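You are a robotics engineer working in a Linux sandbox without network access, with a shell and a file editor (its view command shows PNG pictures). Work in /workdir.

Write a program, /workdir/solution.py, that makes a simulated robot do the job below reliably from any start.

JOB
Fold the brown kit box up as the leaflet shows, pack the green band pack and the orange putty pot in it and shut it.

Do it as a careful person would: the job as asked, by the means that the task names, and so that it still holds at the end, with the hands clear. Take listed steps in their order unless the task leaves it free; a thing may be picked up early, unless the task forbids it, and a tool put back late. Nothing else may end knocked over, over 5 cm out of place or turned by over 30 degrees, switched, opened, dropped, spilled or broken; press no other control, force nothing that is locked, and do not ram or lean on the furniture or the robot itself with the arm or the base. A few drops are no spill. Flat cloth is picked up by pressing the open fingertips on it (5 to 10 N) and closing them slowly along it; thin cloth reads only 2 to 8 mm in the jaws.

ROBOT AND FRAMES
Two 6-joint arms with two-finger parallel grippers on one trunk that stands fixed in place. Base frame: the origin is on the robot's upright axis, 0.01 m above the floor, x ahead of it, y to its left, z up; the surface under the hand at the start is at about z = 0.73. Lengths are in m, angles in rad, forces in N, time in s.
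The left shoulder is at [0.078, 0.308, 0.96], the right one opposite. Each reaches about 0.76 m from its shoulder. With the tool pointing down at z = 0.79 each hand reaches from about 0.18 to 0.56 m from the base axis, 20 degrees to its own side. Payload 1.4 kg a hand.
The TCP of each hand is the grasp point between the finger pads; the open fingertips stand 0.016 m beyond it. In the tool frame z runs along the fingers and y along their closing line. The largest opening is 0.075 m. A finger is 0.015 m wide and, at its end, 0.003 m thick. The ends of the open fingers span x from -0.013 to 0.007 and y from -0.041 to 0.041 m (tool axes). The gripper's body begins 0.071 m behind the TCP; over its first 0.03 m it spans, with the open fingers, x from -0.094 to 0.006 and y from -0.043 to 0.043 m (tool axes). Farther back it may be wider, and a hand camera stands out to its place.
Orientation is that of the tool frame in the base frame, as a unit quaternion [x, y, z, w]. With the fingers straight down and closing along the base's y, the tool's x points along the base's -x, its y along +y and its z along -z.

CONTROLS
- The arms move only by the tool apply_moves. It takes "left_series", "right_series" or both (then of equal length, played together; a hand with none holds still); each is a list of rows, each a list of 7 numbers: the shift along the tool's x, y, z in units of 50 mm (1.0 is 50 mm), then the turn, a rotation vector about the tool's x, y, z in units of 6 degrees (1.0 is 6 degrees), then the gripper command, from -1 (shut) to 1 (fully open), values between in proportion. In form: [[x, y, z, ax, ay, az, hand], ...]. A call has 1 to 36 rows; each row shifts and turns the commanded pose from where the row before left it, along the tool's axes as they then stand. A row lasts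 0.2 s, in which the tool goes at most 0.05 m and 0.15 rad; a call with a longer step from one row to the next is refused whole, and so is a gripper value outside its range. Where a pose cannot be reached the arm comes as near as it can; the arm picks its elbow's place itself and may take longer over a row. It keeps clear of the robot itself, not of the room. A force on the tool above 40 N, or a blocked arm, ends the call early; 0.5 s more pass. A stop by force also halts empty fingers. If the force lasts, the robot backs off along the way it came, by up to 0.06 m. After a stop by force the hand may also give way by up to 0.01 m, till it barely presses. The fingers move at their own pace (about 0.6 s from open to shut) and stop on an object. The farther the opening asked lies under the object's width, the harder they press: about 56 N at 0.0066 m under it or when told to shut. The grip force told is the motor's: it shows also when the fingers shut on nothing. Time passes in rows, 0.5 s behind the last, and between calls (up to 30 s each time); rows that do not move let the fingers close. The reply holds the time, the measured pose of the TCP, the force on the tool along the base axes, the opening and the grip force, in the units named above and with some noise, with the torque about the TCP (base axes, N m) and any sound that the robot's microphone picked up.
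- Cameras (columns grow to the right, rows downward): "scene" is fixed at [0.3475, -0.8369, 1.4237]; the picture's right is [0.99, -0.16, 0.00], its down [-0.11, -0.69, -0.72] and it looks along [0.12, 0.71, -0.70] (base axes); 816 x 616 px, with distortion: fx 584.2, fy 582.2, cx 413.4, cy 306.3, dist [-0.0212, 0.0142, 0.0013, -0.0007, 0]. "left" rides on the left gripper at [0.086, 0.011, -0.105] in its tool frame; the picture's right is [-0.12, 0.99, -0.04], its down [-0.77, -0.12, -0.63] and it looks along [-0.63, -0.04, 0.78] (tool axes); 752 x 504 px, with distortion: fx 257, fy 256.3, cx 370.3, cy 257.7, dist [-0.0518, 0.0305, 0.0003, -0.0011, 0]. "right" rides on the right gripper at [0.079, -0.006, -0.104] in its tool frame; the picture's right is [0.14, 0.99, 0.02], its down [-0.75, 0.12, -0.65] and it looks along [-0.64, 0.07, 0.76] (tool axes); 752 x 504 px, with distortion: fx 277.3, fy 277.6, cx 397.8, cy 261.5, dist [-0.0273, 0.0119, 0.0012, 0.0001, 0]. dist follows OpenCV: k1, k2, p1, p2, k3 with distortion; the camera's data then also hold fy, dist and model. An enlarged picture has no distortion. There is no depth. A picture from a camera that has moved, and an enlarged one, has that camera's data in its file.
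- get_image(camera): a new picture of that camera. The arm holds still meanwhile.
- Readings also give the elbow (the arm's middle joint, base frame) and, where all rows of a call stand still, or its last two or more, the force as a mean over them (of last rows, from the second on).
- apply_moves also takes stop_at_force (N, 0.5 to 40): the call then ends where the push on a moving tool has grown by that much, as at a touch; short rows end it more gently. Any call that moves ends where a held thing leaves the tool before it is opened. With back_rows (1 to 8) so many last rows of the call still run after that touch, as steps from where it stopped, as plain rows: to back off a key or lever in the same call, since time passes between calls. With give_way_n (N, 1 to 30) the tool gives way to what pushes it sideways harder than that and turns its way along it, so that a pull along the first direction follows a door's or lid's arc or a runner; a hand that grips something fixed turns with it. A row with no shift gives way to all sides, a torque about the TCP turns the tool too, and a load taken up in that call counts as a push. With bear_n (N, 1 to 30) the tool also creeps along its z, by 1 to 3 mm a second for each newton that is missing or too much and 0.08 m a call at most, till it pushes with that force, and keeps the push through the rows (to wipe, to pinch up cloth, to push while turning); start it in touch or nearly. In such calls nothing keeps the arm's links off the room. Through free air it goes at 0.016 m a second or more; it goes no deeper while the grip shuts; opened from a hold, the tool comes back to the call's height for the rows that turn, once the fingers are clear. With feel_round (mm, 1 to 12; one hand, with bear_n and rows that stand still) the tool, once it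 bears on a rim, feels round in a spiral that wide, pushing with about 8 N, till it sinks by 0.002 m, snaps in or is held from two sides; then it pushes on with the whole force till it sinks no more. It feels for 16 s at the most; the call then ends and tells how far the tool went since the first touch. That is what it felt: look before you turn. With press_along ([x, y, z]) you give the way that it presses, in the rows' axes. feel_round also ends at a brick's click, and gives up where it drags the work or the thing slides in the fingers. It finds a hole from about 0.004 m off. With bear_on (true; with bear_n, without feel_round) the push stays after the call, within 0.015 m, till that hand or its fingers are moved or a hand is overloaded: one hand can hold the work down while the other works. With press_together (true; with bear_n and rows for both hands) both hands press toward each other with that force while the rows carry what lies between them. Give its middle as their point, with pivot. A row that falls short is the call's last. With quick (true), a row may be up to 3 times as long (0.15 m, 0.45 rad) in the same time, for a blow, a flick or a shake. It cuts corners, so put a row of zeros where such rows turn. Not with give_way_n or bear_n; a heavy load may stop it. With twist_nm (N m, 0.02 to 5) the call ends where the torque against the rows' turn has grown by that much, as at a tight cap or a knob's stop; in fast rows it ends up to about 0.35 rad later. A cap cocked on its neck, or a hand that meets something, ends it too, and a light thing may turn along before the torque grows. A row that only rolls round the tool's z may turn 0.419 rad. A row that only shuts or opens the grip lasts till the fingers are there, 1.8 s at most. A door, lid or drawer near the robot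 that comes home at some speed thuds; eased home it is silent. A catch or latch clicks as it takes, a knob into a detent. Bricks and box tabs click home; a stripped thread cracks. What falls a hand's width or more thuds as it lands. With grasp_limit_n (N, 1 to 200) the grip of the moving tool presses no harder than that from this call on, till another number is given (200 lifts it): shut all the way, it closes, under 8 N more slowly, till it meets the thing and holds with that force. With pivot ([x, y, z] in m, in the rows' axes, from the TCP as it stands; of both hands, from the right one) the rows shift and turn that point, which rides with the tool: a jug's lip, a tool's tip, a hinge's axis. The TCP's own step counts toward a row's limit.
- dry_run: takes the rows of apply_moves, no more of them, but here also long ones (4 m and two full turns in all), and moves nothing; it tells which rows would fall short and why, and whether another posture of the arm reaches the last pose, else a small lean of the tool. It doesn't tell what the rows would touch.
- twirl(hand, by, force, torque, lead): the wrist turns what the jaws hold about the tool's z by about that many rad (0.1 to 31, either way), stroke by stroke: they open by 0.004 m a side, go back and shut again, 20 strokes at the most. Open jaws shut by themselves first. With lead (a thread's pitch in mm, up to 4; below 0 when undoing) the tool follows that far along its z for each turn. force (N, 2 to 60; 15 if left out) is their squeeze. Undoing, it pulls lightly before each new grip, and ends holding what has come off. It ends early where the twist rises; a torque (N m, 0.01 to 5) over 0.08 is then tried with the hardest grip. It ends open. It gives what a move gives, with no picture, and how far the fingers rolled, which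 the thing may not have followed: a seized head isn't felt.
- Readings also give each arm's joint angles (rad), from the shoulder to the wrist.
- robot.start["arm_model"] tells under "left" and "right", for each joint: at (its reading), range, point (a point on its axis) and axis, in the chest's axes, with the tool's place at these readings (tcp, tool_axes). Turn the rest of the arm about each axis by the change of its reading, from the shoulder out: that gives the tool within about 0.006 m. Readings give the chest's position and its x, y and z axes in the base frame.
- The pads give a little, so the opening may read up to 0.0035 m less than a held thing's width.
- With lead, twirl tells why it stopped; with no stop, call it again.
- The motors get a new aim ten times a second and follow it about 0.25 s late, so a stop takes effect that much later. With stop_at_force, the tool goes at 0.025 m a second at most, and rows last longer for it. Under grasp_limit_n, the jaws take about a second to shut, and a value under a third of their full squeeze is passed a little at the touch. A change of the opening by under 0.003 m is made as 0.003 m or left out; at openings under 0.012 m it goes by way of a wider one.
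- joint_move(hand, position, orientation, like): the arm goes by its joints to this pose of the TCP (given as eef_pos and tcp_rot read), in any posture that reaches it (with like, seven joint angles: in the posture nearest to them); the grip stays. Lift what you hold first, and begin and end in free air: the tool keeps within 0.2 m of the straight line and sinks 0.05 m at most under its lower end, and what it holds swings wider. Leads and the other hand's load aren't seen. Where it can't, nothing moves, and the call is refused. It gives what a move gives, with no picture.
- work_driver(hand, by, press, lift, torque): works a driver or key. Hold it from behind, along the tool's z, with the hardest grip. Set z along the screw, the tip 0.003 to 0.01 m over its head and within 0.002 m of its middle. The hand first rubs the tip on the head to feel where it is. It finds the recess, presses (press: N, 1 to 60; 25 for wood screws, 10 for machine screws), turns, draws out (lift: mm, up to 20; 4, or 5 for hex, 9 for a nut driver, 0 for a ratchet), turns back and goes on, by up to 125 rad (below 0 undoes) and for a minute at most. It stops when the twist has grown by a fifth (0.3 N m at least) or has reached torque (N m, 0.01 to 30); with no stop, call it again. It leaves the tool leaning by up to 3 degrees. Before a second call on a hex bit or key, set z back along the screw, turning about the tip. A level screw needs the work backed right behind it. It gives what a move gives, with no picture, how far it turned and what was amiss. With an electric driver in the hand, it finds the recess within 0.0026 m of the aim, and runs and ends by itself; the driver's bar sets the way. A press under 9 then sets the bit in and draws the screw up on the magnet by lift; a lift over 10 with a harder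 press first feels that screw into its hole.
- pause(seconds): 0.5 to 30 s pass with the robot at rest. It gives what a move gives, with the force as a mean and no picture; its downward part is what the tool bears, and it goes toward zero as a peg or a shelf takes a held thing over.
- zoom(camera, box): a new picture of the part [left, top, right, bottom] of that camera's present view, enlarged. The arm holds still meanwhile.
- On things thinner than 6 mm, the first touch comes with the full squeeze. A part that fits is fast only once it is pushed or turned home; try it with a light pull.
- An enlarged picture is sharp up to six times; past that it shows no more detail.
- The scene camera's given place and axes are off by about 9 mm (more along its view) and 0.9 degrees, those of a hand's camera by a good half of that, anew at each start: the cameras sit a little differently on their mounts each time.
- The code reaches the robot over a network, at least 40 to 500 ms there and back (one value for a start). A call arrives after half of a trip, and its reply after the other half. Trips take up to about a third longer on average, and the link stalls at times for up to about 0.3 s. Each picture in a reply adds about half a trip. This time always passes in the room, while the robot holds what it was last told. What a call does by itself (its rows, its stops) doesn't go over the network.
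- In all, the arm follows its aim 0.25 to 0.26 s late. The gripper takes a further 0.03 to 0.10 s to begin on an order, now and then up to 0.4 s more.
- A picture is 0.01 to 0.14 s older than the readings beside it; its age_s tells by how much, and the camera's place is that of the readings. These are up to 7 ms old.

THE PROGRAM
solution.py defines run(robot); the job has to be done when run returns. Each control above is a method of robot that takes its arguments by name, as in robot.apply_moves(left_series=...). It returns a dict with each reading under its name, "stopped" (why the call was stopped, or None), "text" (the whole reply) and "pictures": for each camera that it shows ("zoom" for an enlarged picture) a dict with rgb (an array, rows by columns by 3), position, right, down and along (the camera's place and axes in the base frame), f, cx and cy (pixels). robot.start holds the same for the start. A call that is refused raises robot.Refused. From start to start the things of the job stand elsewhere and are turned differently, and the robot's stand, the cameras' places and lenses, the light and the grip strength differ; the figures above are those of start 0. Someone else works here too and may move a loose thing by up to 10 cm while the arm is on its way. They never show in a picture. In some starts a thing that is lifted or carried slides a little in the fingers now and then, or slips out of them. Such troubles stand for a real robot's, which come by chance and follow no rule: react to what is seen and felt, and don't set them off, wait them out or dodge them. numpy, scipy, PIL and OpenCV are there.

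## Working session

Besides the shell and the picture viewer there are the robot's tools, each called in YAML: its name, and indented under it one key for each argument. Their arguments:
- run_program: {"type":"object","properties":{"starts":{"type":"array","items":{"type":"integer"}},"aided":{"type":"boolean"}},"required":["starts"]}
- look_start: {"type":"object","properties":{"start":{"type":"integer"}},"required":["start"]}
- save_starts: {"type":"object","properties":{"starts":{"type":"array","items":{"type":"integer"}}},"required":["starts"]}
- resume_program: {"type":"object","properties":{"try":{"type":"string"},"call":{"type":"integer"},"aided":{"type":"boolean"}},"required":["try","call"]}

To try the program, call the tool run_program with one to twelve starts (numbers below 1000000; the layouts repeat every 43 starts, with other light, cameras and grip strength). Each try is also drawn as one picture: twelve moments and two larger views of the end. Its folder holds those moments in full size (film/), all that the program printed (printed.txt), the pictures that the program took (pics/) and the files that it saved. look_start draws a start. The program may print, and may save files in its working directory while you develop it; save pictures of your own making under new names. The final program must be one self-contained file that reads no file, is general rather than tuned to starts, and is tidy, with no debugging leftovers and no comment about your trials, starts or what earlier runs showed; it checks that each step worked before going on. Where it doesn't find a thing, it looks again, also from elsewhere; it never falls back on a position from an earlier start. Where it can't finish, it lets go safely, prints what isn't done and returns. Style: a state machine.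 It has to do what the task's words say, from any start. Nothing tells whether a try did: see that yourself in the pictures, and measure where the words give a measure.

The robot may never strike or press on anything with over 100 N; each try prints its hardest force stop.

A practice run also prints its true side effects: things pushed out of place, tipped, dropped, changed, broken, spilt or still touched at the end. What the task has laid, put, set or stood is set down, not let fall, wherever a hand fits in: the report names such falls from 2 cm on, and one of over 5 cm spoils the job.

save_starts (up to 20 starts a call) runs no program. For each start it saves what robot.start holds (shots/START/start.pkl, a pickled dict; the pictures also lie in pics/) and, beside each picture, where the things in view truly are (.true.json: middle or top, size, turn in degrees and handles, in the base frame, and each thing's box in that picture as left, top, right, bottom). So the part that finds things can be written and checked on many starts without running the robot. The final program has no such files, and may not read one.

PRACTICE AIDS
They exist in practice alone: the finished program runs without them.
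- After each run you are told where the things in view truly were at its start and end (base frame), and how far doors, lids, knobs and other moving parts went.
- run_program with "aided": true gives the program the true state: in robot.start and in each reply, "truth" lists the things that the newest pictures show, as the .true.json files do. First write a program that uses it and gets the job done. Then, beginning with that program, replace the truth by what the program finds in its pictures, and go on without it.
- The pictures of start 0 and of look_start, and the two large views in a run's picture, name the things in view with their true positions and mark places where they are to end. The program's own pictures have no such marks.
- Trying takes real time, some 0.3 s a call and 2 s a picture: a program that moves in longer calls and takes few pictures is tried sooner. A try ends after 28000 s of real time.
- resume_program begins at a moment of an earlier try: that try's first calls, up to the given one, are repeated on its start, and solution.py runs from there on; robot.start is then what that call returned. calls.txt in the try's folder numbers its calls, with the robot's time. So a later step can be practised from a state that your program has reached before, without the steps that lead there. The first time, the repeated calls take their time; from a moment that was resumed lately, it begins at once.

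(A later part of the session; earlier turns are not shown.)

```bash
cd /workdir && ./S 089 && wc -l src/*.py
```

```text
1 sides@21 uncover@94 sides@115 uncover@115 sides@136 ears@191 front@311 wings@431 back@612 pack@674 [#717 green band pack has slipped out of jaws] [#734 green band pack is no longer where it wa] [#750 green band pack is no longer where it wa] shut@762 check@801 None@811 
2 sides@21 ears@142 front@254 wings@373 back@545 pack@604 shut@674 check@719 None@727 
4 sides@20 ears@141 front@287 wings@409 back@556 pack@616 shut@692 check@733 None@743 
6 sides@20 ears@136 front@262 wings@384 back@551 pack@610 shut@706 [#724 right hand's way is barred] check@762 None@772 
7 sides@21 uncover@103 sides@124 ears@182 [#300 hands have no room for next step] front@349 wings@477 back@705 pack@769 shut@819 [#836 right hand's way is barred] check@879 None@890 
8 sides@21 ears@164 front@273 wings@409 back@642 pack@700 [#733 green band pack is no longer where it wa] [#749 green band pack is no longer where it wa] [#766 green band pack is no longer where it wa] [#783 green band pack is no longer where it wa] [#799 green band pack is no longer where it wa] [#817 green band pack is no longer where it wa] [#840 green band pack is no longer where it wa] [#856 green band pack is no longer where it wa] [#874 green band pack is no longer where it wa] Not done: packing the band pack and the putty pot, and all that follows it (the green band pack is no longer where it was).
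10 sides@21 ears@218 [#301 box does not look as expected] front@364 wings@489 back@854 pack@914 [#949 green band pack is no longer where it wa] [#971 green band pack is no longer where it wa] [#993 green band pack is no longer where it wa] [#1015 green band pack is no longer where it w] [#1037 green band pack is no longer where it w] [#1059 green band pack is no longer where it w] [#1081 green band pack is no longer where it w] [#1103 green band pack is no longer where it w] [#1125 green band pack is no longer where it w] Not done: packing the band pack and the putty pot, and all that follows it (the green band pack is no longer where it was).
12 sides@19 ears@129 front@246 wings@362 back@592 pack@649 shut@727 check@766 None@775 
15 sides@19 [#31 fingertips came down on something else] [#52 fingertips came down on something else] [#72 fingertips came down on something else] [#92 fingertips came down on something else] [#114 fingertips came down on something else] [#133 fingertips came down on something else] [#153 fingertips came down on something else] [#174 fingertips came down on something else] [#195 fingertips came down on something else] Not done: folding the sides up, and all that follows it (the fingertips came down on something else).
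17 sides@21 ears@189 front@296 wings@423 back@724 pack@780 [#799 orange putty pot has slipped out of jaws] shut@854 check@896 None@904 
18 sides@21 [#36 box does not look as expected] [#62 box does not look as expected] [#105 fingertips met nothing] [#130 box does not look as expected] [#160 fingertips met nothing] [#196 fingertips met nothing] [#237 fingertips met nothing] [#265 fingertips met nothing] [#305 fingertips met nothing] Not done: folding the sides up, and all that follows it (the fingertips met nothing).
19 sides@20 ears@161 front@304 wings@428 back@656 pack@713 shut@756 check@797 None@805 
   218 src/a_geom.py
    76 src/b_box.py
   256 src/c_belief.py
   228 src/d_fit.py
   220 src/e_room.py
   223 src/f_rig.py
   376 src/g_strokes.py
   553 src/h_skills.py
   221 src/i_table.py
   288 src/j_pack.py
   352 src/k_job.py
  3011 total
```

```bash
cd /workdir && cat src/k_job.py
```

```text
# ----------------------------------------------------------------------------
# The job, as a state machine
# ----------------------------------------------------------------------------

SIDES = ("near", "far")
EARS = ("far back ear", "near back ear", "far front ear", "near front ear")
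HINGE = [(0,), (180,)]
RAISING = [(0, 0, 0), (5, 20, 15), (10, 42, 20), (30, 43, 20), (65, 44, 20), (90, 50, 22)]
LIFTED, SHUT_ANGLE = 9, 175

# Where the box should stand for a step (x, distance from the instruments, yaw), a spot beside
# the card that must be free for a fingertip, and how to vary the stand; lengths in mm.
NEARBY = np.array([(0, 0, 0), (0, 0, -10), (0, 0, 10), (25, 0, 0), (-25, 0, 0), (0, 35, 0), (0, -35, 0),
                   (-25, 0, -18), (25, 0, 18)])
AFAR = np.array([(0, 0, 0), (0, 100, 0), (-25, -60, 0), (0, 170, 0), (0, 100, 25), (0, 170, -25), (0, 230, 0)])
Place = collections.namedtuple("Place", "x distance yaw spot variations", defaults=[(0, 0), NEARBY])
WALL_PLACE = Place(395, 245, -6, (0, 200))
LID_PLACE = Place(385, 175, 3, (0, -315))
PACK_PLACE = Place(385, 175, 3, variations=AFAR)
SHUT_PLACE = Place(385, 232, 3)

# The angle at which a crease should rest, below which it is folded again, and below which it
# is of no use; the furthest that it can be folded; where the box is held; and where it stands.
Crease = collections.namedtuple("Crease", "rest good least furthest hold place")
CREASES = {
    "near": Crease(91, 79, 66, 153, ON_FLOOR, Place(405, 250, 8, (-153, 0))),
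    "far": Crease(91, 79, 66, 153, ON_FLOOR, Place(385, 250, 5, (153, -30))),
    "far back ear": Crease(92, 87, 78, 160, ANYWHERE, WALL_PLACE),
    "near back ear": Crease(92, 87, 78, 160, ANYWHERE, WALL_PLACE),
    "far front ear": Crease(78, 68, 58, 155, ANYWHERE, WALL_PLACE),
    "near front ear": Crease(78, 68, 58, 155, ANYWHERE, WALL_PLACE),
    "far wing": Crease(97, 91, 84, 172, ON_LID, Place(370, 115, 0, (142, -230))),
    "near wing": Crease(97, 91, 84, 172, ON_LID, Place(395, 115, 6, (-142, -230))),
    "flap": Crease(66, 56, 45, 150, ON_LID, Place(390, 115, 4, (0, -343))),
}


class Defeat(Exception):
    """The job cannot be finished."""


class Job(Packer):
    """Each state makes one step, or finds its part done, and gives the next state."""

    def __init__(self, robot):
        super().__init__(robot)
        self.tries, self.covered = collections.Counter(), []

    @property
    def walls(self):
        """The sides by which the box can be gripped."""
        return [side for side in SIDES if self.belief.angles[side] > 60]

    def run(self):
        state, upset = self.survey, False
        try:
            while state:
                try:
                    if upset:
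                        self.recover()
                    upset = False
                    state = state()
                    checkpoint(self, state)
                except (Trouble, self.robot.Refused) as trouble:
                    log('TROUBLE', trouble)
                    upset = True
                    self.count(state.__name__, 8, trouble)
        except Defeat as defeat:
            print("Not done: %s, and all that follows it (%s)." % (state.__doc__.lower().rstrip("."), defeat))
        self.withdraw()

    def count(self, what, most, complaint):
        """Counts a try at something, and gives the number of earlier ones."""
        self.tries[what] += 1
        if self.tries[what] > most:
            raise Defeat(complaint)
        return self.tries[what] - 1

    def let_go(self):
        """Frees and lifts the working hand and then the holding one; a carried item is kept."""
        holding, self.hold = self.hold and self.hold.hand, None
        for hand in sorted(HANDS, key=lambda name: name == holding):
            gap = SHUT if self.carrying(hand) else min(self.gap(hand) + 0.015, OPEN)
            rise = self.table + 0.11 - apply(self.pose(hand), TIP)[2]
            if rise > 0:
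                with contextlib.suppress(Trouble):
                    self.move(hand, [self.pose(hand), gap, gap, shifted(self.pose(hand), rise * Z)], 0.015)
        if not any(map(self.carrying, HANDS)):
            self.taken = None

    def withdraw(self):
        self.let_go()
        with contextlib.suppress(Trouble, self.robot.Refused):
            if self.taken:
                self.carry(self.taken.pose(0.05))
                self.set_down(self.taken.pose(0), self.taken.gap, 0.05)
            for hand in HANDS:
                self.park(hand)

    def recover(self):
        """After a step has gone wrong: gets clear and sees anew where the box is and how it is folded."""
        self.let_go()
        self.rehearsed = []
        if self.map and not self.taken:
            for hand in HANDS:
                with contextlib.suppress(Trouble):
                    self.park(hand)
            self.belief.loosen_box(8 * MM, 3)
            if self.tries["fold", COVER]:
                self.inspect_lid()
            else:
                self.inspect(self.expected)

    def inspect(self, folds):
        """Looks at the box with each hand's camera in turn."""
        frames = panel_frames(self.belief.angles)
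        target = np.mean([0 * Z] + [apply(frames[name], PANELS[name].hinge) for name in folds], 0) * [1, 1, 0]
        self.lift_off()
        turn = CHANCE.uniform(-25, 25)
        views = [self.peer(hand, apply(self.belief.box, target), turn) for hand in HANDS]
        self.take_in(views, folds, True)
        for item in self.loose:
            self.sight(item, views)

    def inspect_lid(self):
        """Sees how far the lid is shut, with the hands clear of wherever it may stand."""
        swing = [apply(self.belief.box @ panel_frame(name, {**self.belief.angles, "back": back, "lid": lid}), PANELS[name].outline)
                 for name in COVER for back, lid in ((40, 20), (50, 40), (65, 55), (88, 65), (90, 90))]
        for hand in HANDS:
            self.park(hand)
        views, turn = [self.picture("scene")], CHANCE.uniform(-25, 25)
        self.obstacles["lid"] = np.vstack(swing)
        try:
            for hand in HANDS:
                with contextlib.suppress(NoRoom):
                    views.append(self.peer(hand, self.belief.box[:3, 3], turn))
        finally:
            del self.obstacles["lid"]
        self.take_in(views, ANY_COVER)

    def crowding(self, stand, spot):
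        """By how much, at this stand, the card lacks free table, and a spot beside it."""
        belief = self.belief
        rim = np.vstack([a + (np.roll(a, 1, 0) - a) * share for a in outlines(belief.angles) for share in (0, 0.33, 0.67)])
        rim, pose = rim[rim[:, 2] < 0.025], belief.box_at(stand)
        spot = apply(pose, [(*spot, 0)] * np.array(MM))
        return np.maximum([6 * MM - self.map.clearance(apply(pose, rim)).min(),
                           -self.map.clearance(apply(blend(belief.box, pose, 0.5), rim)).min() / 2,
                           0.1 - self.map.support(pose[:3, 3]),
                           18 * MM - self.map.clearance(spot).min(), 14 * MM - self.map.support(spot).min()], 0)

    def stands(self, place):
        """Free stands for the box near a place; first the present one, if it is nearly as good."""
        def misfit(stand, wish):
            distance = self.map.before_fence(stand * (1, 1, 0))
            return np.r_[((stand[0] / MM, distance / MM, stand[2]) - wish) / (20, 20, 7),
                         self.crowding(stand, place.spot) / (5 * MM)]

        for number, wish in enumerate(place[:3] + place.variations):
            ideal = np.array([wish[0] * MM, self.map.before_fence(wish[0] * MM * X) - wish[1] * MM, wish[2]])
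            best = min((least_squares(misfit, ideal + offset, x_scale=(0.02, 0.02, 7), diff_step=0.01, args=(wish,))
                        for offset in block((-0.02, 0.02), (-0.02, 0.02), (-8, 8))), key=lambda result: result.cost)
            if number == 0 and (misfit(self.belief.stand, wish) ** 2).sum() / 2 < best.cost + 1.5:
                yield self.belief.stand
            yield best.x

    def perform(self, place, step):
        """Makes a step, after sliding the box to where the hands have room for it."""
        belief, rehearsals = self.belief, []
        for stand in self.stands(place) if self.walls else [belief.stand]:
            rehearsals.append(Rehearsal(self, stand, step))
            log('stand', (stand * [1000, 1000, 1]).round(), round(rehearsals[-1].room * 1000, 1), round(self.crowding(stand, place.spot).max() * 1000))
            if rehearsals[-1].room > (4 * rehearsals[-1].elsewhere - 0.7 * len(rehearsals)) * MM:
                break
        best = max(rehearsals, key=lambda rehearsal: rehearsal.room - 2.5 * MM * rehearsal.elsewhere)
        if best.room < TIGHT:
            raise NoRoom("the hands have no room for the next step")
        if best.elsewhere:
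            self.shift(self.walls, best.stand)
        self.rehearsed = best.plans if (np.abs(belief.stand - best.stand) < (8 * MM, 8 * MM, 2.5)).all() else []
        return step(self)

    def wanting(self, names):
        """Those of these creases that have to be folded further."""
        return [name for name in names if self.belief.angles[name]
                < (CREASES[name].good if self.tries["fold", name] < 2 else CREASES[name].least)]

    def next_stroke(self, name):
        """Lifts a flat panel off the table, or folds it so far that it springs back to its rest."""
        crease = CREASES[name]
        peak = min(ELASTIC + crease.rest / self.keep, crease.furthest)
        if name in EARS:
            return lambda hands: hands.tuck(name, crease.hold, peak)
        if self.belief.angles[name] > LIFTED:
            return lambda hands: hands.push((name,), HINGE, crease.hold, peak, 7.5 if name in SIDES else 6)
        force = (9 if name in SIDES else 8) + self.tries["lift", name]
        return lambda hands: hands.prise((name,), HINGE, crease.hold, force)

    def crease(self, name):
        """Makes the next stroke on a crease, and learns how much of a fold the card keeps."""
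        crease, belief = CREASES[name], self.belief
        reached = self.perform(crease.place, self.next_stroke(name))
        if belief.doubt(name) > 4 and (reached or belief.angles[name] <= LIFTED):
            self.inspect({name: ANY_ANGLE})
        if reached is None:
            self.count(("lift", name), 5, "the %s panel does not lift" % name)
            return
        self.count(("fold", name), 5, "the %s panel does not stay folded" % name)
        if belief.angles[name] > 0.6 * crease.rest and reached > 90:
            self.keep = np.clip(belief.angles[name] / (reached - ELASTIC), 0.4, 0.8)

    def survey(self):
        """Finding the box."""
        belief = self.belief
        if locate_box(belief, [self.overview(), *map(self.picture, HANDS)], np.arange(0, 360, 4), {}) < 0.6:
            for hand in HANDS:
                self.travel(hand, forward(hand, PARKED[hand] * CHANCE.uniform(0.3, 1, 6)), OPEN)
            raise Trouble("no flat box is to be seen")
        sides = apply(belief.box, np.vstack(outlines({})))[:, 1]
        self.obstacles = {"left": block((0, 1), (sides.max(), 1), (0, self.table + 0.125)),
                          "right": block((0.2, 1), (-1, sides.min()), (0, self.table + 0.07))}
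        views = self.calibrate("right") + self.calibrate("left")
        self.park("left")
        views.append(self.overview())
        fit_box(belief, views[-1:])
        self.map = TableMap(belief, views)
        self.obstacles = dict(self.map.pieces)
        for item in self.items:
            self.sight(item, views)
        self.covered = cloth_on_flap(belief, views)
        log('covered', len(self.covered))
        return self.sides

    def uncover(self):
        """Drawing the blank from under a cloth."""
        belief = self.belief
        distance = min(0.06, self.map.before_fence(belief.box[:3, 3]) - 0.205)

        def ease(stand):
            room = Rehearsal(self, belief.stand, lambda hands: hands.draw_out(self.walls, self.covered, stand)).room
            log('draw', stand * 1000, room * 1000, self.crowding(stand, (0, 0)) * 1000)
            return min(room, ENOUGH) - self.crowding(stand, (0, 0)).sum() / 2

        stands = [belief.stand + distance * heading(belief.yaw + bearing) for bearing in (90, 75, 105, 120)]
        self.draw_out(self.walls, self.covered, max(stands, key=ease))
        self.tries["draw"] += 1
        self.covered = cloth_on_flap(belief, [self.peer("right", apply(belief.box, PANELS["flap"].hinge))])
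        log('covered', len(self.covered))
        return self.sides

    def sides(self):
        """Folding the sides up."""
        def ease(side):
            room = Rehearsal(self, self.belief.stand, self.next_stroke(side)).room
            return min(room, ENOUGH) - self.crowding(self.belief.stand, CREASES[side].place.spot).sum() / 2

        if self.walls and len(self.covered) >= (8, 20, np.inf)[self.tries["draw"]]:
            return self.uncover
        order = sorted(SIDES, key=self.belief.angles.get, reverse=True)
        if self.belief.angles[order[0]] <= LIFTED:
            order.sort(key=ease, reverse=True)
        return self.fold_all(order, self.sides, self.ears)

    def fold_all(self, names, this, following):
        wanting = self.wanting(names)
        if wanting:
            self.crease(wanting[0])
        return this if wanting else following

    def ears(self):
        """Turning the ears in."""
        if not self.wanting(EARS):
            self.inspect({})
        return self.fold_all(EARS, self.ears, self.front)

    def front(self):
        """Rolling the front wall over till its tabs click."""
        if self.clicked:
            self.note_tabs()
            return self.wings
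        behind, angles = ((-65, 65), (-65, 0)), self.belief.angles
        rolled = sum(angles[name] for name in FRONT)
        if rolled > 245:
            self.count(("press", FRONT), 3, "the tabs do not click")
            self.perform(WALL_PLACE, Hands.press_home)
        elif rolled > 120:
            self.count(("unroll", FRONT), 5, "the front wall does not open again")
            self.perform(WALL_PLACE, lambda hands: hands.unroll(behind))
        elif apply(panel_frame("inner", angles), PANELS["inner"].spot(PANELS["inner"].length))[2] < 9 * MM:
            force = 8 + self.count(("lift", FRONT), 6, "the front wall does not lift") / 2
            self.perform(WALL_PLACE, lambda hands: hands.prise(FRONT, RAISING, behind, force, 70))
        elif rolled < (35 if self.tries["fold", FRONT] > 1 else 56):
            self.count(("fold", FRONT), 6, "the front wall does not stay up")
            self.perform(WALL_PLACE, lambda hands: hands.push(FRONT, RAISING, behind, 140, 6))
        else:
            self.count(("roll", FRONT), 4, "the tabs do not click")
            self.perform(WALL_PLACE, lambda hands: hands.roll(((-65, 65), (-200, 0))))
        return self.front

    def wings(self):
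        """Creasing the lid's wings and flap."""
        return self.fold_all(["far wing", "near wing", "flap"], self.wings, self.back)

    def back(self):
        """Raising the back wall and the lid."""
        if self.belief.angles["back"] > 22:
            return self.pack
        if self.belief.angles["lid"] + self.belief.angles["back"] < 10:
            earlier = self.count(("lift", LID), 5, "the lid does not lift")
            spots = (-45, 45), (20, 50)
            self.perform(LID_PLACE, lambda hands: hands.prise(LID, HINGE, spots, 7 + earlier / 2, 40 + 2 * earlier))
        else:
            self.count(("fold", LID), 4, "the back wall does not stay up")
            self.perform(LID_PLACE, Hands.raise_back)
        return self.back

    def pack(self):
        """Packing the band pack and the putty pot."""
        if self.taken:
            self.put()
        for item in self.loose:
            self.seek(item)
        if not self.loose:
            return self.shut
        self.count("take", 12, "the %s cannot be taken" % self.loose[0].name)
        steps = [functools.partial(Packer.fetch, item=item) for item in self.loose]
        if steps[1:]:
            steps.sort(key=lambda step: Rehearsal(self, self.belief.stand, step).strain)
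        self.perform(PACK_PLACE, steps[0])
        return self.pack

    def shut(self):
        """Shutting the lid."""
        self.locked = tuple(ROLLED) + EARS
        if self.belief.angles["back"] + self.belief.angles["lid"] < 45 and self.tries["fold", LID] < 3:
            self.tries["fold", LID] += 1
            self.perform(LID_PLACE, Hands.raise_back)
            return self.shut
        self.count(("fold", COVER), 6, "the lid does not stay shut")
        self.perform(SHUT_PLACE, Hands.shut_lid)
        return self.check

    def check(self):
        """Seeing that the lid stays shut."""
        self.inspect_lid()
        return None if self.belief.angles["back"] + self.belief.angles["lid"] > SHUT_ANGLE else self.shut


def run(robot):
    Job(robot).run()
```

```bash
cd /workdir && cat src/j_pack.py src/i_table.py
```

```text
# ----------------------------------------------------------------------------
# Packing
# ----------------------------------------------------------------------------

STOWAGE = np.array([78, 65]) * MM
PINCH = 11 * MM


def stowed_by(item, place):
    """How far an item at this place in the box keeps from where wings and flap come down."""
    return STOWAGE - np.abs(apply(place, item.body)[:, :2]).max(0)


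def straddle(lean, roll, gap):
    """The tool with its lowest fingertip on the ground and the middle of its pads over the origin."""
    rot = spin(Y, -lean) @ DOWN
    pose = frame(spin(X, roll)) @ tip_pose(rot[:, 2] * 9 * MM, rot, TIP - 4 * MM * X * (1 - abs(rot[2, 0])))
    return shifted(pose, -min(apply(pose, lowest_tip(rot, side * gap / 2))[2] for side in SIGNS) * Z)


class Take(Plan):
    """The jaws take an item by its sides, after it has been drawn aside; closing, they turn it square."""

    touching = ("flat",)

    def __init__(self, item, box, hand, end, aside, turn, lean, roll, along, slack):
        self.item, self.hand, self.aside, self.lean, self.along = item, hand, aside, lean, along
        askew = 0 if item.round else abs(turn)
        self.gap = min(item.size[1] + slack + 0.55 * MM * askew, OPEN)
        self.local = frame(spin(Z, end), aside * Y) @ frame(spin(Z, turn), along * X) @ straddle(lean, roll, self.gap)
        points = apply(self.local, [TIP + side * self.gap / 2 * Y for side in (0, *SIGNS)])
        if aside:
            points = np.vstack([points, item.body + aside * Y])
        outside = (np.abs(apply(inverse(box) @ item.pose, points)) - PANELS["floor"].outline.max(0))[:, :2].max(1)
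        self.spare = [(outside * np.sign(outside[0])).min() - (15 * MM if aside else 4 * MM)]
        self.cost = (lean ** 2 / 130 + roll ** 2 / 8 + askew ** 2 / 15 + 3.5 * abs(aside / MM) ** 0.5) * MM
        self.cost += 0.2 * (along / item.size[0]) ** 2 + 2 * (22 * MM - slack)
        self.text = f"Take {hand} {item.name[:5]} e{end:.0f} s{aside*1000:.0f} t{turn:.0f} l{lean:.0f} r{roll:.0f} a{along*1000:.0f} g{self.gap*1000:.0f}"

    def __repr__(self):
        return self.text

    def pose(self, up):
        return shifted(self.item.pose @ self.local, up * Z)

    def stands(self, box):
        return [(self.pose(up), self.gap, ()) for up in (3 * MM, 0.05)]


class Nudge(Plan):
    """Shut fingertips feel for the top of a long item, hook behind it and draw it to where it can be taken."""

    touching, gap = ("flat",), SHUT

    def __init__(self, take, hand, veer, turn, lean):
        self.hand, self.item, self.aside = hand, take.item, take.aside
        bearing = bearing_of(self.item.pose[:3, 3] - SHOULDER[hand]) + veer
        self.rot = attitude(bearing + turn, bearing + 180, lean)
        self.berth = (9 + 7 * np.tan(np.radians(lean))) * MM
        self.cost = (lean ** 2 / 130 + turn ** 2 / 400) * MM
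        self.text = f"Nudge {hand} v{veer:.0f} t{turn:.0f} l{lean:.0f}"

    def __repr__(self):
        return self.text

    def pose(self, up, aside=0):
        return tip_pose(apply(self.item.pose, (0, aside, self.item.size[2] + up)), self.rot, lowest_tip(self.rot))

    def path(self):
        behind = -np.sign(self.aside) * (self.item.size[1] / 2 + self.berth)
        end = behind + self.aside + np.sign(self.aside) * 6 * MM
        return [self.pose(up * MM, aside) for up, aside in ((8, 0), (8, behind), (-12, behind), (-12, end), (40, end))]

    def stands(self, box):
        return [(pose, SHUT, ()) for pose in (self.pose(0.05), *self.path())]


class Put(Plan):
    """Sets a held item down in the box; if the hand leans less than it did, the floor turns it level in the jaws."""

    def __init__(self, item, other, others, hand, taken, about, turn, x, y, lean, roll):
        self.item, self.hand, self.gap, self.tilt = item, hand, item.size[1] + 9 * MM, abs(lean - taken)
        self.place = frame(spin(Z, about + turn), (x, y, HALF_CARD))
        self.local = straddle(lean, roll, self.gap)
        fingers = apply(self.pose(IDENTITY, 0), hand_parts(round(self.gap, 3))[:2].reshape(-1, 3))
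        reach = (np.vstack([apply(self.place, item.body), fingers]) @ ROUND.T).max(0)
        apart = max(((apply(place, other.body) @ ROUND.T).min(0) - reach).max() for place in others)
        self.spare = np.r_[2 * stowed_by(item, self.place), apart - (8 * MM if other.packed is None else 0)]
        self.cost = (self.tilt ** 2 / 40 + roll ** 2 / 4) * MM
        self.text = f"Put {hand} {x*1000:.0f},{y*1000:.0f} y{about+turn:.0f} l{lean:.0f} r{roll:.0f} {self.spare*1000}"

    def __repr__(self):
        return self.text

    def pose(self, box, up):
        along = 0 if self.item.round else apply(self.item.grip, TIP - PINCH * Z)[0]
        return box @ self.place @ shifted(self.local, along * X + up * Z)

    def hover(self, box):
        return self.pose(box, 0.075 + 0.7 * self.item.size[0] * np.sin(np.radians(self.tilt)))

    def stands(self, box):
        return [(pose, self.gap, ()) for pose in (self.pose(box, 2 * MM), self.pose(box, 0.04), self.hover(box))]


class Packer(Hands):
    """Finds the items, takes them and sets them down in the box."""

    def __init__(self, robot):
        super().__init__(robot)
        self.items, self.map, self.taken = make_items(), None, None

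    @property
    def loose(self):
        return [item for item in self.items if item.packed is None]

    def sight(self, item, views):
        """Takes in where these views show an item lying; tells whether they do."""
        pose, share = max((item.find(self.belief, self.map, view) for view in views), key=lambda found: found[1])
        report_item(item, pose, share)
        if share > 0.6:
            if item.pose is not None and pose[:3, 0] @ item.pose[:3, 0] < 0:
                pose = pose @ frame(spin(Z, 180))
            item.pose, self.obstacles[item.name] = pose, apply(pose, item.bulk)
            place = inverse(self.belief.box) @ pose
            if self.locked and stowed_by(item, place).min() > -4 * MM:
                item.packed = place
                del self.obstacles[item.name]
        return share > 0.6

    def seek(self, item):
        """Looks for an item where it was last seen, and then all over the table."""
        centre = self.belief.box[:3, 3]
        targets = [] if item.pose is None else [item.pose[:3, 3]]
        for target in targets + [centre + way for way in (0.15 * X, 0 * X, 0.12 * X - 0.15 * Y)]:
            for hand, turn in itertools.product(HANDS[::1 if target[1] > -0.05 else -1], (0, 45)):
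                with contextlib.suppress(NoRoom):
                    view = self.peer(hand, target, turn)
                    for other in self.loose:
                        if other is not item:
                            self.sight(other, [view])
                    if self.sight(item, [view]):
                        return
        raise Trouble("the %s is not to be seen" % item.name)

    def peer(self, hand, target, turn=0):
        self.park(OTHER[hand])
        self.travel(hand, self.viewpoint(hand, target, turn, 0, 0.13), OPEN)
        return self.picture(hand)

    def takes(self, item):
        found = []
        for hand in HANDS:
            way = (item.pose[:3, 3] - SHOULDER[hand])[:2]
            far = np.interp(np.linalg.norm(way), (0.5, 0.7), (0, 1))
            if item.round:
                choices, turn, along = [[bearing_of(way) - bearing_of(item.pose[:3, 0])], [0]], 100 - 75 * far, 9 * MM
            else:
                nearer = -np.sign(item.pose[0, 1])
                choices, turn, along = [(0, 180), np.array([0, 35, 85, 130, -40]) * MM * nearer], 22, 32 * MM
            found += self.families(Take, (item, self.belief.box, hand), choices,
                                   [(-turn, turn), (45 * far - 10, 55), (-10, 10), (-along, 0), (13 * MM, 22 * MM)])
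        return found

    def puts(self, take):
        other, = (each for each in self.items if each is not take.item)
        others = [other.packed] if other.packed is not None else other.berths
        return self.families(Put, (take.item, other, others, take.hand, take.lean), [(-90, -45, 0, 45, 90) * 2],
                             [(-25, 25), (-0.05, 0.05), (-0.038, 0.038), (-15, 35), (-8, 8)])

    def choose_for(self, item, families):
        """The best plan for handling an item, which does not count as being in the way itself."""
        body = self.obstacles.pop(item.name)
        try:
            return self.choose(families)[0]
        finally:
            self.obstacles[item.name] = body

    def way_to_fetch(self, item):
        """A plan that takes an item so that it can be put into the box, or first draws it aside for that."""
        take = self.choose_for(item, self.takes(item))
        item.grip = shifted(straddle(take.lean, 0, 0), take.along * X + 2 * MM * Z)
        self.choose_for(item, self.puts(take))
        if not take.aside:
            return take
        return self.choose_for(item, self.families(Nudge, (take,), [HANDS * 2], [(-40, 40), (-90, 90), (15, 60)]))

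    def fetch(self, item):
        """Takes or nudges an item; plans anew where the hand, once over it, sees it lie elsewhere."""
        for _ in range(3):
            plan = self.way_to_fetch(item)
            hand, expected = plan.hand, plan.pose(0.05)
            self.park(OTHER[hand])
            self.travel(hand, expected, plan.gap)
            if not self.sight(item, [self.picture(hand)]):
                break
            if np.linalg.norm(apply(plan.pose(0.05), WRIST) - apply(expected, WRIST)) < 0.02:
                trim = (self.land(hand, plan.pose(0)) - plan.pose(0))[:3, 3]
                return self.nudge(plan, trim) if plan.aside else self.take(plan, trim)
        raise Trouble("the %s is no longer where it was" % item.name)

    def nudge(self, nudge, trim):
        self.move(nudge.hand, [shifted(pose, trim) for pose in nudge.path()], 0.006)

    def take(self, take, trim):
        hand, item = take.hand, take.item
        self.move(hand, [shifted(take.pose(2.5 * MM), trim), SHUT, SHUT], 0.01, grasp_limit_n=14)
        self.where(hand)
        if not -6 * MM < self.gap(hand) - item.size[1] < 9 * MM:
            raise Trouble("the jaws have missed the %s" % item.name)
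        self.taken = take
        del self.obstacles[item.name]
        self.move(hand, [take.pose(0.05)], 0.02)

    def carrying(self, hand):
        return bool(self.taken) and self.taken.hand == hand and self.gap(hand) > self.taken.item.size[1] / 2

    def carry(self, goal):
        hand, item = self.taken.hand, self.taken.item
        space = self.space(hand)
        space.load = apply(inverse(item.grip), block(*zip(item.body.min(0) - 8 * MM, item.body.max(0) + 8 * MM)))[None]
        self.move(hand, space.route(self.aim(hand), goal, self.gap(hand)), 0.03)
        self.anchor(hand)

    def check_grip(self):
        """Sees how the item now sits in the jaws, and where the box is below it."""
        hand, item = self.taken.hand, self.taken.item
        view = self.picture(hand)
        camera, (rays, plain) = self.belief.camera(view)[0], item.rays(view)
        if not self.carrying(hand):
            raise Trouble("the %s has slipped out of the jaws" % item.name)
        pose = self.pose(hand) @ inverse(item.grip)
        own = unit(rays) @ unit(apply(inverse(camera), pose[:3, 3])) > 0.8
        if own.any():
            seen, share = item.fit(camera, rays[own], plain[own], [pose], (0.012, 0.001, 0.004, 0.02, 0.15, 0.02))
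            log('in hand', round(share, 2), (inverse(pose) @ seen)[:3, 3] * 1000, np.degrees(rotvec((inverse(pose) @ seen)[:3, :3])))
            pose = seen if share > 0.3 else pose
        item.grip = inverse(pose) @ self.pose(hand)
        view.hide([apply(inverse(camera) @ pose, item.body[::5])])
        self.take_in([view], {})

    def put(self):
        hand, item, belief = self.taken.hand, self.taken.item, self.belief
        put, = self.choose(self.puts(self.taken))
        self.carry(put.hover(belief.box))
        self.check_grip()
        trim = self.settle(hand, put.hover(belief.box))
        self.set_down(shifted(put.pose(belief.box, 0), trim), put.gap, 0.075)
        item.pose = belief.box @ put.place
        if not self.sight(item, [self.picture(hand)]):
            self.seek(item)

    def set_down(self, pose, gap, lift):
        hand = self.taken.hand
        self.move(hand, [shifted(pose, 1.5 * MM * Z)], 0.01, stop_at_force=GUARD)
        self.where(hand)
        self.taken = None
        self.move(hand, [gap, gap, gap, shifted(pose, lift * Z)], 0.015)


class Rehearsal(Packer):
    """Plans a step, up to its first move, for the box at a stand; notes the plans and their room."""

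    def __init__(self, hands, stand, step):
        vars(self).update(vars(hands), belief=copy.deepcopy(hands.belief), stand=stand, plans=[], room=np.inf)
        self.elsewhere = (stand != hands.belief.stand).any()
        if self.elsewhere:
            self.hold = None
            self.belief.expect_box(*stand, MM, 1)
        with contextlib.suppress(Trouble):
            step(self)

    def choose(self, *search):
        room, plans = roomiest(*search)
        self.room = min(self.room, room)
        self.plans.append(plans)
        return plans or self.travel()

    @property
    def strain(self):
        return sum(plan.cost for plans in self.plans for plan in plans or ()) - 20 * min(self.room, ENOUGH)

    def travel(self, *_):
        raise Trouble("a rehearsal makes no moves")

    move = travel


# ----------------------------------------------------------------------------
# The table from above
# ----------------------------------------------------------------------------

CELL = 4 * MM
SHADOW = PLATFORM[0][1] + 0.025
CORNER = np.array([-0.1, -0.8, 0])
GRID = CORNER + np.stack(np.mgrid[:260, :350, :1], -1)[:, :, 0] * CELL


def painted(shapes, size=GRID.shape[:2], corner=CORNER):
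    """A map with the convex hulls of these sets of points filled in."""
    out = np.zeros(size, np.float32)
    for points in shapes:
        cells = np.round((points - corner)[:, 1::-1] / CELL * 16).astype(np.int32)
        cv2.fillConvexPoly(out, cv2.convexHull(cells), 1, shift=4)
    return out


def grown(area, distance):
    return cv2.distanceTransform((area == 0).astype(np.uint8), cv2.DIST_L2, 5) * CELL <= distance


class Overhead:
    """A view laid onto a level plane, with its colours as logarithms relative to the table's."""

    def __init__(self, belief, view, height=0.0):
        camera = belief.camera(view)[0]
        self.eye, self.level = camera[:3, 3], belief.box[2, 3] + height
        points = apply(inverse(camera), GRID + self.level * Z)
        pixels = view.pixels(points)
        self.seen = view.inside(pixels) & (sample(view.hidden, pixels) == 0)
        self.seen &= np.abs(points[..., :2]).max(-1) < 1.6 * points[..., 2]
        self.seen &= np.linalg.norm(points, axis=-1) < 3 * (self.eye[2] - self.level)
        colour = np.log(sample(view.smooth, pixels))
        self.colour = colour - self.table_colour(colour)
        self.warmth = self.colour[..., 0] - self.colour[..., 2]

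    def table_colour(self, colour):
        """The usual colour of the brighter parts before the robot."""
        middle = colour[self.seen & (np.linalg.norm(GRID - (0.5, -0.25, 0), axis=-1) < 0.3)]
        if not len(middle):
            return np.zeros(3)
        return np.median(middle[middle[:, 2] > np.percentile(middle[:, 2], 92) - 0.25], 0)

    def card(self):
        """From 1 where it shows card to -1 where it shows something else."""
        return (np.clip(np.minimum(self.warmth - 0.2, 0.8 - self.warmth) / 0.07, -1, 1) * self.seen).astype(np.float32)

    def cast(self, points):
        """Where points appear on the plane."""
        rays = points - self.eye
        return self.eye + rays * ((self.level - self.eye[2]) / np.minimum(rays[:, 2:], -0.03))


def locate_box(belief, views, turns, folds):
    """Searches the table for the box, folded in one of the expected ways; gives how well it matches, up to 1."""
    overheads = [Overhead(belief, view) for view in views]
    half, centre = 100, belief.box[:3, 3]
    cards = [np.pad(overhead.card(), half) for overhead in overheads]
    best = -np.inf,
    for yaw, (angles, _) in itertools.product(belief.yaw + turns, guesses(belief.angles, folds)):
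        shapes = [apply(frame(spin(Z, yaw), centre), outline) for outline in outlines({**belief.angles, **angles})]
        masks = [painted(map(overhead.cast, shapes), (2 * half + 1,) * 2, centre - half * CELL) for overhead in overheads]
        scores = sum(cv2.matchTemplate(card, mask, cv2.TM_CCORR) for card, mask in zip(cards, masks))
        if scores.max() > best[0]:
            best = scores.max(), yaw, np.unravel_index(scores.argmax(), scores.shape), masks
    score, yaw, (row, column), masks = best
    seen = sum((np.abs(card[row:row + 2 * half + 1, column:column + 2 * half + 1]) * mask).sum()
               for card, mask in zip(cards, masks))
    belief.expect_box(*GRID[row, column, :2], (yaw + 180) % 360 - 180, 12 * MM, 3)
    return score / (seen + 300)


def table_colours(belief, views):
    """The colours that the views show on the table, masked where they do not see it."""
    overheads = [Overhead(belief, view) for view in views]
    return np.ma.array([o.colour for o in overheads], mask=[np.dstack([~o.seen] * 3) for o in overheads])


def cloth_on_flap(belief, views):
    """The points of the flat flap on which something of a cold colour lies."""
    warmth = np.ma.median(table_colours(belief, views), 0).filled(0) @ (1, 0, -1)
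    cold = cv2.morphologyEx((warmth < -0.3).astype(np.uint8), cv2.MORPH_OPEN, np.ones((3, 3))) > 0
    return GRID[cold & grown(painted([apply(belief.box, PANELS["flap"].outline)]), CELL)]


def prism(points, low, high):
    return np.vstack([np.asarray(points) * [1, 1, 0] + level * Z for level in (low, high)])


class TableMap:
    """What surrounds the flat blank: the table's near edge, the instruments on its left, and loose things."""

    def __init__(self, belief, views):
        colours = table_colours(belief, views)
        colour = np.ma.median(colours, 0).data
        warmth = colour[..., 0] - colour[..., 2]
        self.centre = belief.box[:3, 3]
        blank = painted(apply(belief.box, outline) for outline in outlines({}))
        seen = ~colours.mask.all((0, 3))
        self.known = seen & ~grown(blank, 6 * MM)
        self.dark = (colour.mean(2) < -0.4) & (warmth > -0.4) & (GRID[..., 0] > SHADOW)
        self.fence = self.border(90, 14)
        self.brink = self.border(bearing_of(self.fence[0]) + 90, 4)
        within = (self.support(GRID) > 0.02) & (self.before_fence(GRID) > 8 * MM) & (GRID[..., 0] > SHADOW)
        things = (np.abs(warmth - 0.07) > 0.14) | (colours.mean(3).max(0).filled(0) < -0.5)
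        things = (np.where(self.known, things, warmth < -0.2) & seen & within).astype(np.uint8)
        things = cv2.morphologyEx(things, cv2.MORPH_OPEN, np.ones((3, 3)))
        table = self.centre[2]
        self.pieces = {}
        for number, contour in enumerate(cv2.findContours(things, cv2.RETR_EXTERNAL, cv2.CHAIN_APPROX_NONE)[0]):
            columns, rows = cv2.convexHull(contour)[:, 0].T
            hull = GRID[rows, columns]
            if 100 < cv2.contourArea(contour) and np.linalg.norm(hull - (0.42, -0.2, 0), axis=1).min() < 0.42:
                area = (painted([hull]) > 0) & (things > 0)
                heap = np.median(colour[area]) < -0.55 and np.median(warmth[area]) < -0.3
                self.pieces["cloth" if heap else "flat", number] = prism(hull, 0, table + (0.07 if heap else 0.01))
        taken = painted(self.pieces.values()) + (self.before_fence(GRID) < 0) > 0
        outside, inside = (cv2.distanceTransform(area.astype(np.uint8), cv2.DIST_L2, 5) for area in (~taken, taken))
        self.spare = (outside - inside) * CELL
        for (way, distance), start, height in ((self.fence, 10 * MM, 0.125), (self.brink, 0, 0)):
            corners = [way * (distance + depth) + np.cross(way, Z) * along for depth in (start, 1) for along in (-1, 1)]
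            self.pieces["border", height] = prism(corners, 0, table + height)

    def border(self, bearing, play):
        """The straight line, roughly across this bearing, at which the bright table ends: its normal and distance."""
        best = 0.2, 0.3 + self.centre @ heading(bearing), tuple(heading(bearing))
        near = self.known & (np.abs((GRID - self.centre) @ heading(bearing + 90)) < 0.33)
        for way in map(heading, bearing + np.arange(-play, play + 0.1, 0.5)):
            bins = np.clip(((GRID - self.centre)[near] @ way / CELL).astype(int), 0, 120)
            share = np.bincount(bins, self.dark[near], 121) / (np.bincount(bins, minlength=121) + 4)
            rise = np.correlate(share, [-0.1] * 6 + [-0.2] * 2 + [0.5] * 2) - 0.002 * np.arange(112)
            step = rise[15:].argmax() + 15
            best = max(best, (rise[step], (step + 8) * CELL + self.centre @ way, tuple(way)))
        return np.array(best[2]), best[1]

    def clearance(self, points):
        return sample(self.spare, (points - CORNER)[..., 1::-1] / CELL)

    def support(self, points):
        """How far points are within the table's near edge."""
        return self.brink[1] - points @ self.brink[0]

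    def before_fence(self, points):
        return self.fence[1] - points @ self.fence[0]


# ----------------------------------------------------------------------------
# The things to be packed
# ----------------------------------------------------------------------------

ROUND = np.array([heading(angle) for angle in range(5, 360, 10)])
MAT = 10 * MM


class Item:
    """A flat thing of a strong colour; its pose is that of the middle of its underside."""

    def __init__(self, name, size, corner, edge, tint, berths):
        self.name, self.size, self.tint = name, np.array(size) * MM, np.array(tint)
        self.round = size[0] == size[1]
        core, rises = np.sign(ROUND) * (self.size / 2 - corner * MM), np.radians([0, 45, 90])
        self.body = np.vstack([prism(core + ROUND * (corner - edge + edge * np.sin(rise)) * MM, low, self.size[2] - low)
                               for rise, low in zip(rises, edge * (1 - np.cos(rises)) * MM)])
        self.bulk = self.body + 4 * MM * np.sign(self.body - self.body.mean(0))
        self.berths = [frame(spin(Z, yaw), (sx * x * MM, sy * y * MM, 0)) for x, y, yaw in berths
                       for sx in (1, -1) for sy in (1, -1)]
        self.pose, self.grip, self.packed = None, None, None

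    def rays(self, view):
        """The camera's rays that show its colour, and which of them are in plain sight."""
        colour = np.log(view.smooth)
        colour -= np.median(colour[colour[..., 2] >= np.percentile(colour[..., 2], 90)], 0)
        strength = ((colour @ self.tint.T).min(2) * (view.smooth.max(2) > 35)).astype(np.float32)
        broad = cv2.morphologyEx(strength, cv2.MORPH_OPEN, np.ones((5, 5)))
        labels = cv2.connectedComponents((strength > np.clip(broad + 0.15, 0.25, 1)).astype(np.uint8))[1]
        pixels = np.argwhere(np.isin(labels, labels[broad > 1.1]))[:, ::-1]
        if not len(pixels):
            return np.zeros((0, 3)), np.zeros(0, bool)
        flat = cv2.undistortPoints(((pixels - view.centre) / view.focal)[:, None], np.eye(3), view.dist)[:, 0]
        return np.c_[flat, np.ones(len(flat))], view.inside(pixels) & (view.hidden[pixels[:, 1], pixels[:, 0]] == 0)

    def fit(self, camera, rays, plain, guesses, spreads):
        """The pose near one of the guesses whose outline best matches the rays, and the share that matches."""
        reach = rays @ ROUND.T
        plain, reach = plain[reach.argmax(0)], reach.max(0)

        def misses(change, guess):
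            body = apply(inverse(camera) @ guess @ twist(change * spreads), self.body)
            depth = np.maximum(body[:, 2:], 0.01)
            off = ((body / depth @ ROUND.T).max(0) - reach)[plain] / (0.004 + MM / depth.mean())
            return np.r_[np.sign(off) * np.sqrt(np.log1p(off ** 2)), change]

        result, guess = min(((least_squares(misses, np.zeros(6), max_nfev=40, args=(guess,)), guess)
                             for guess in guesses), key=lambda found: found[0].cost)
        return guess @ twist(result.x * spreads), (np.abs(result.fun[:-6]) < 1.35).sum() / len(ROUND)

    def find(self, belief, table_map, view):
        """Its pose where a view shows it lying, and how much of its outline matches."""
        camera = belief.camera(view)[0]
        rays, plain = self.rays(view)
        ways = rays @ camera[:3, :3].T
        spots = camera[:3, 3] + ways * ((belief.box[2, 3] + self.size[2] - camera[2, 3]) / np.minimum(ways[:, 2:], -0.01))
        on_table = (table_map.before_fence(spots) > -0.03) & (table_map.support(spots) > 0)
        on_table &= np.linalg.norm((spots - (0.5, -0.1, 0))[:, :2], axis=1) < 0.42
        if on_table.sum() < 60:
            return None, 0
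        own = on_table & (np.linalg.norm(spots - np.median(spots[on_table], 0), axis=1) < self.size[0] + 0.02)
        middle = np.append(cv2.minAreaRect(spots[own if own.any() else on_table, :2].astype(np.float32))[0], belief.box[2, 3])
        in_box = (np.abs(apply(inverse(belief.box), middle)) < 0.08).all()
        middle[2] += HALF_CARD if in_box else MAT * (table_map.clearance(middle[None])[0] < 0.01) - HALF_CARD
        guesses = [frame(spin(Z, yaw), middle) for yaw in range(0, 1 if self.round else 180, 30)]
        return self.fit(camera, rays[own], plain[own], guesses, (0.03, 0.03, 0.0005, 0.002, 0.002, 0 if self.round else 0.6))


def make_items():
    return [Item("green band pack", (100, 46, 18), 9, 8, [(-2.5, 2.5, 0), (0, 5, -5)], [(38, 0, 90), (20, 24, 0)]),
            Item("orange putty pot", (56, 56, 24), 28, 2, [(1.9, -0.95, -0.95), (2.65, -2.65, 0)], [(42, 28, 0)])]
```

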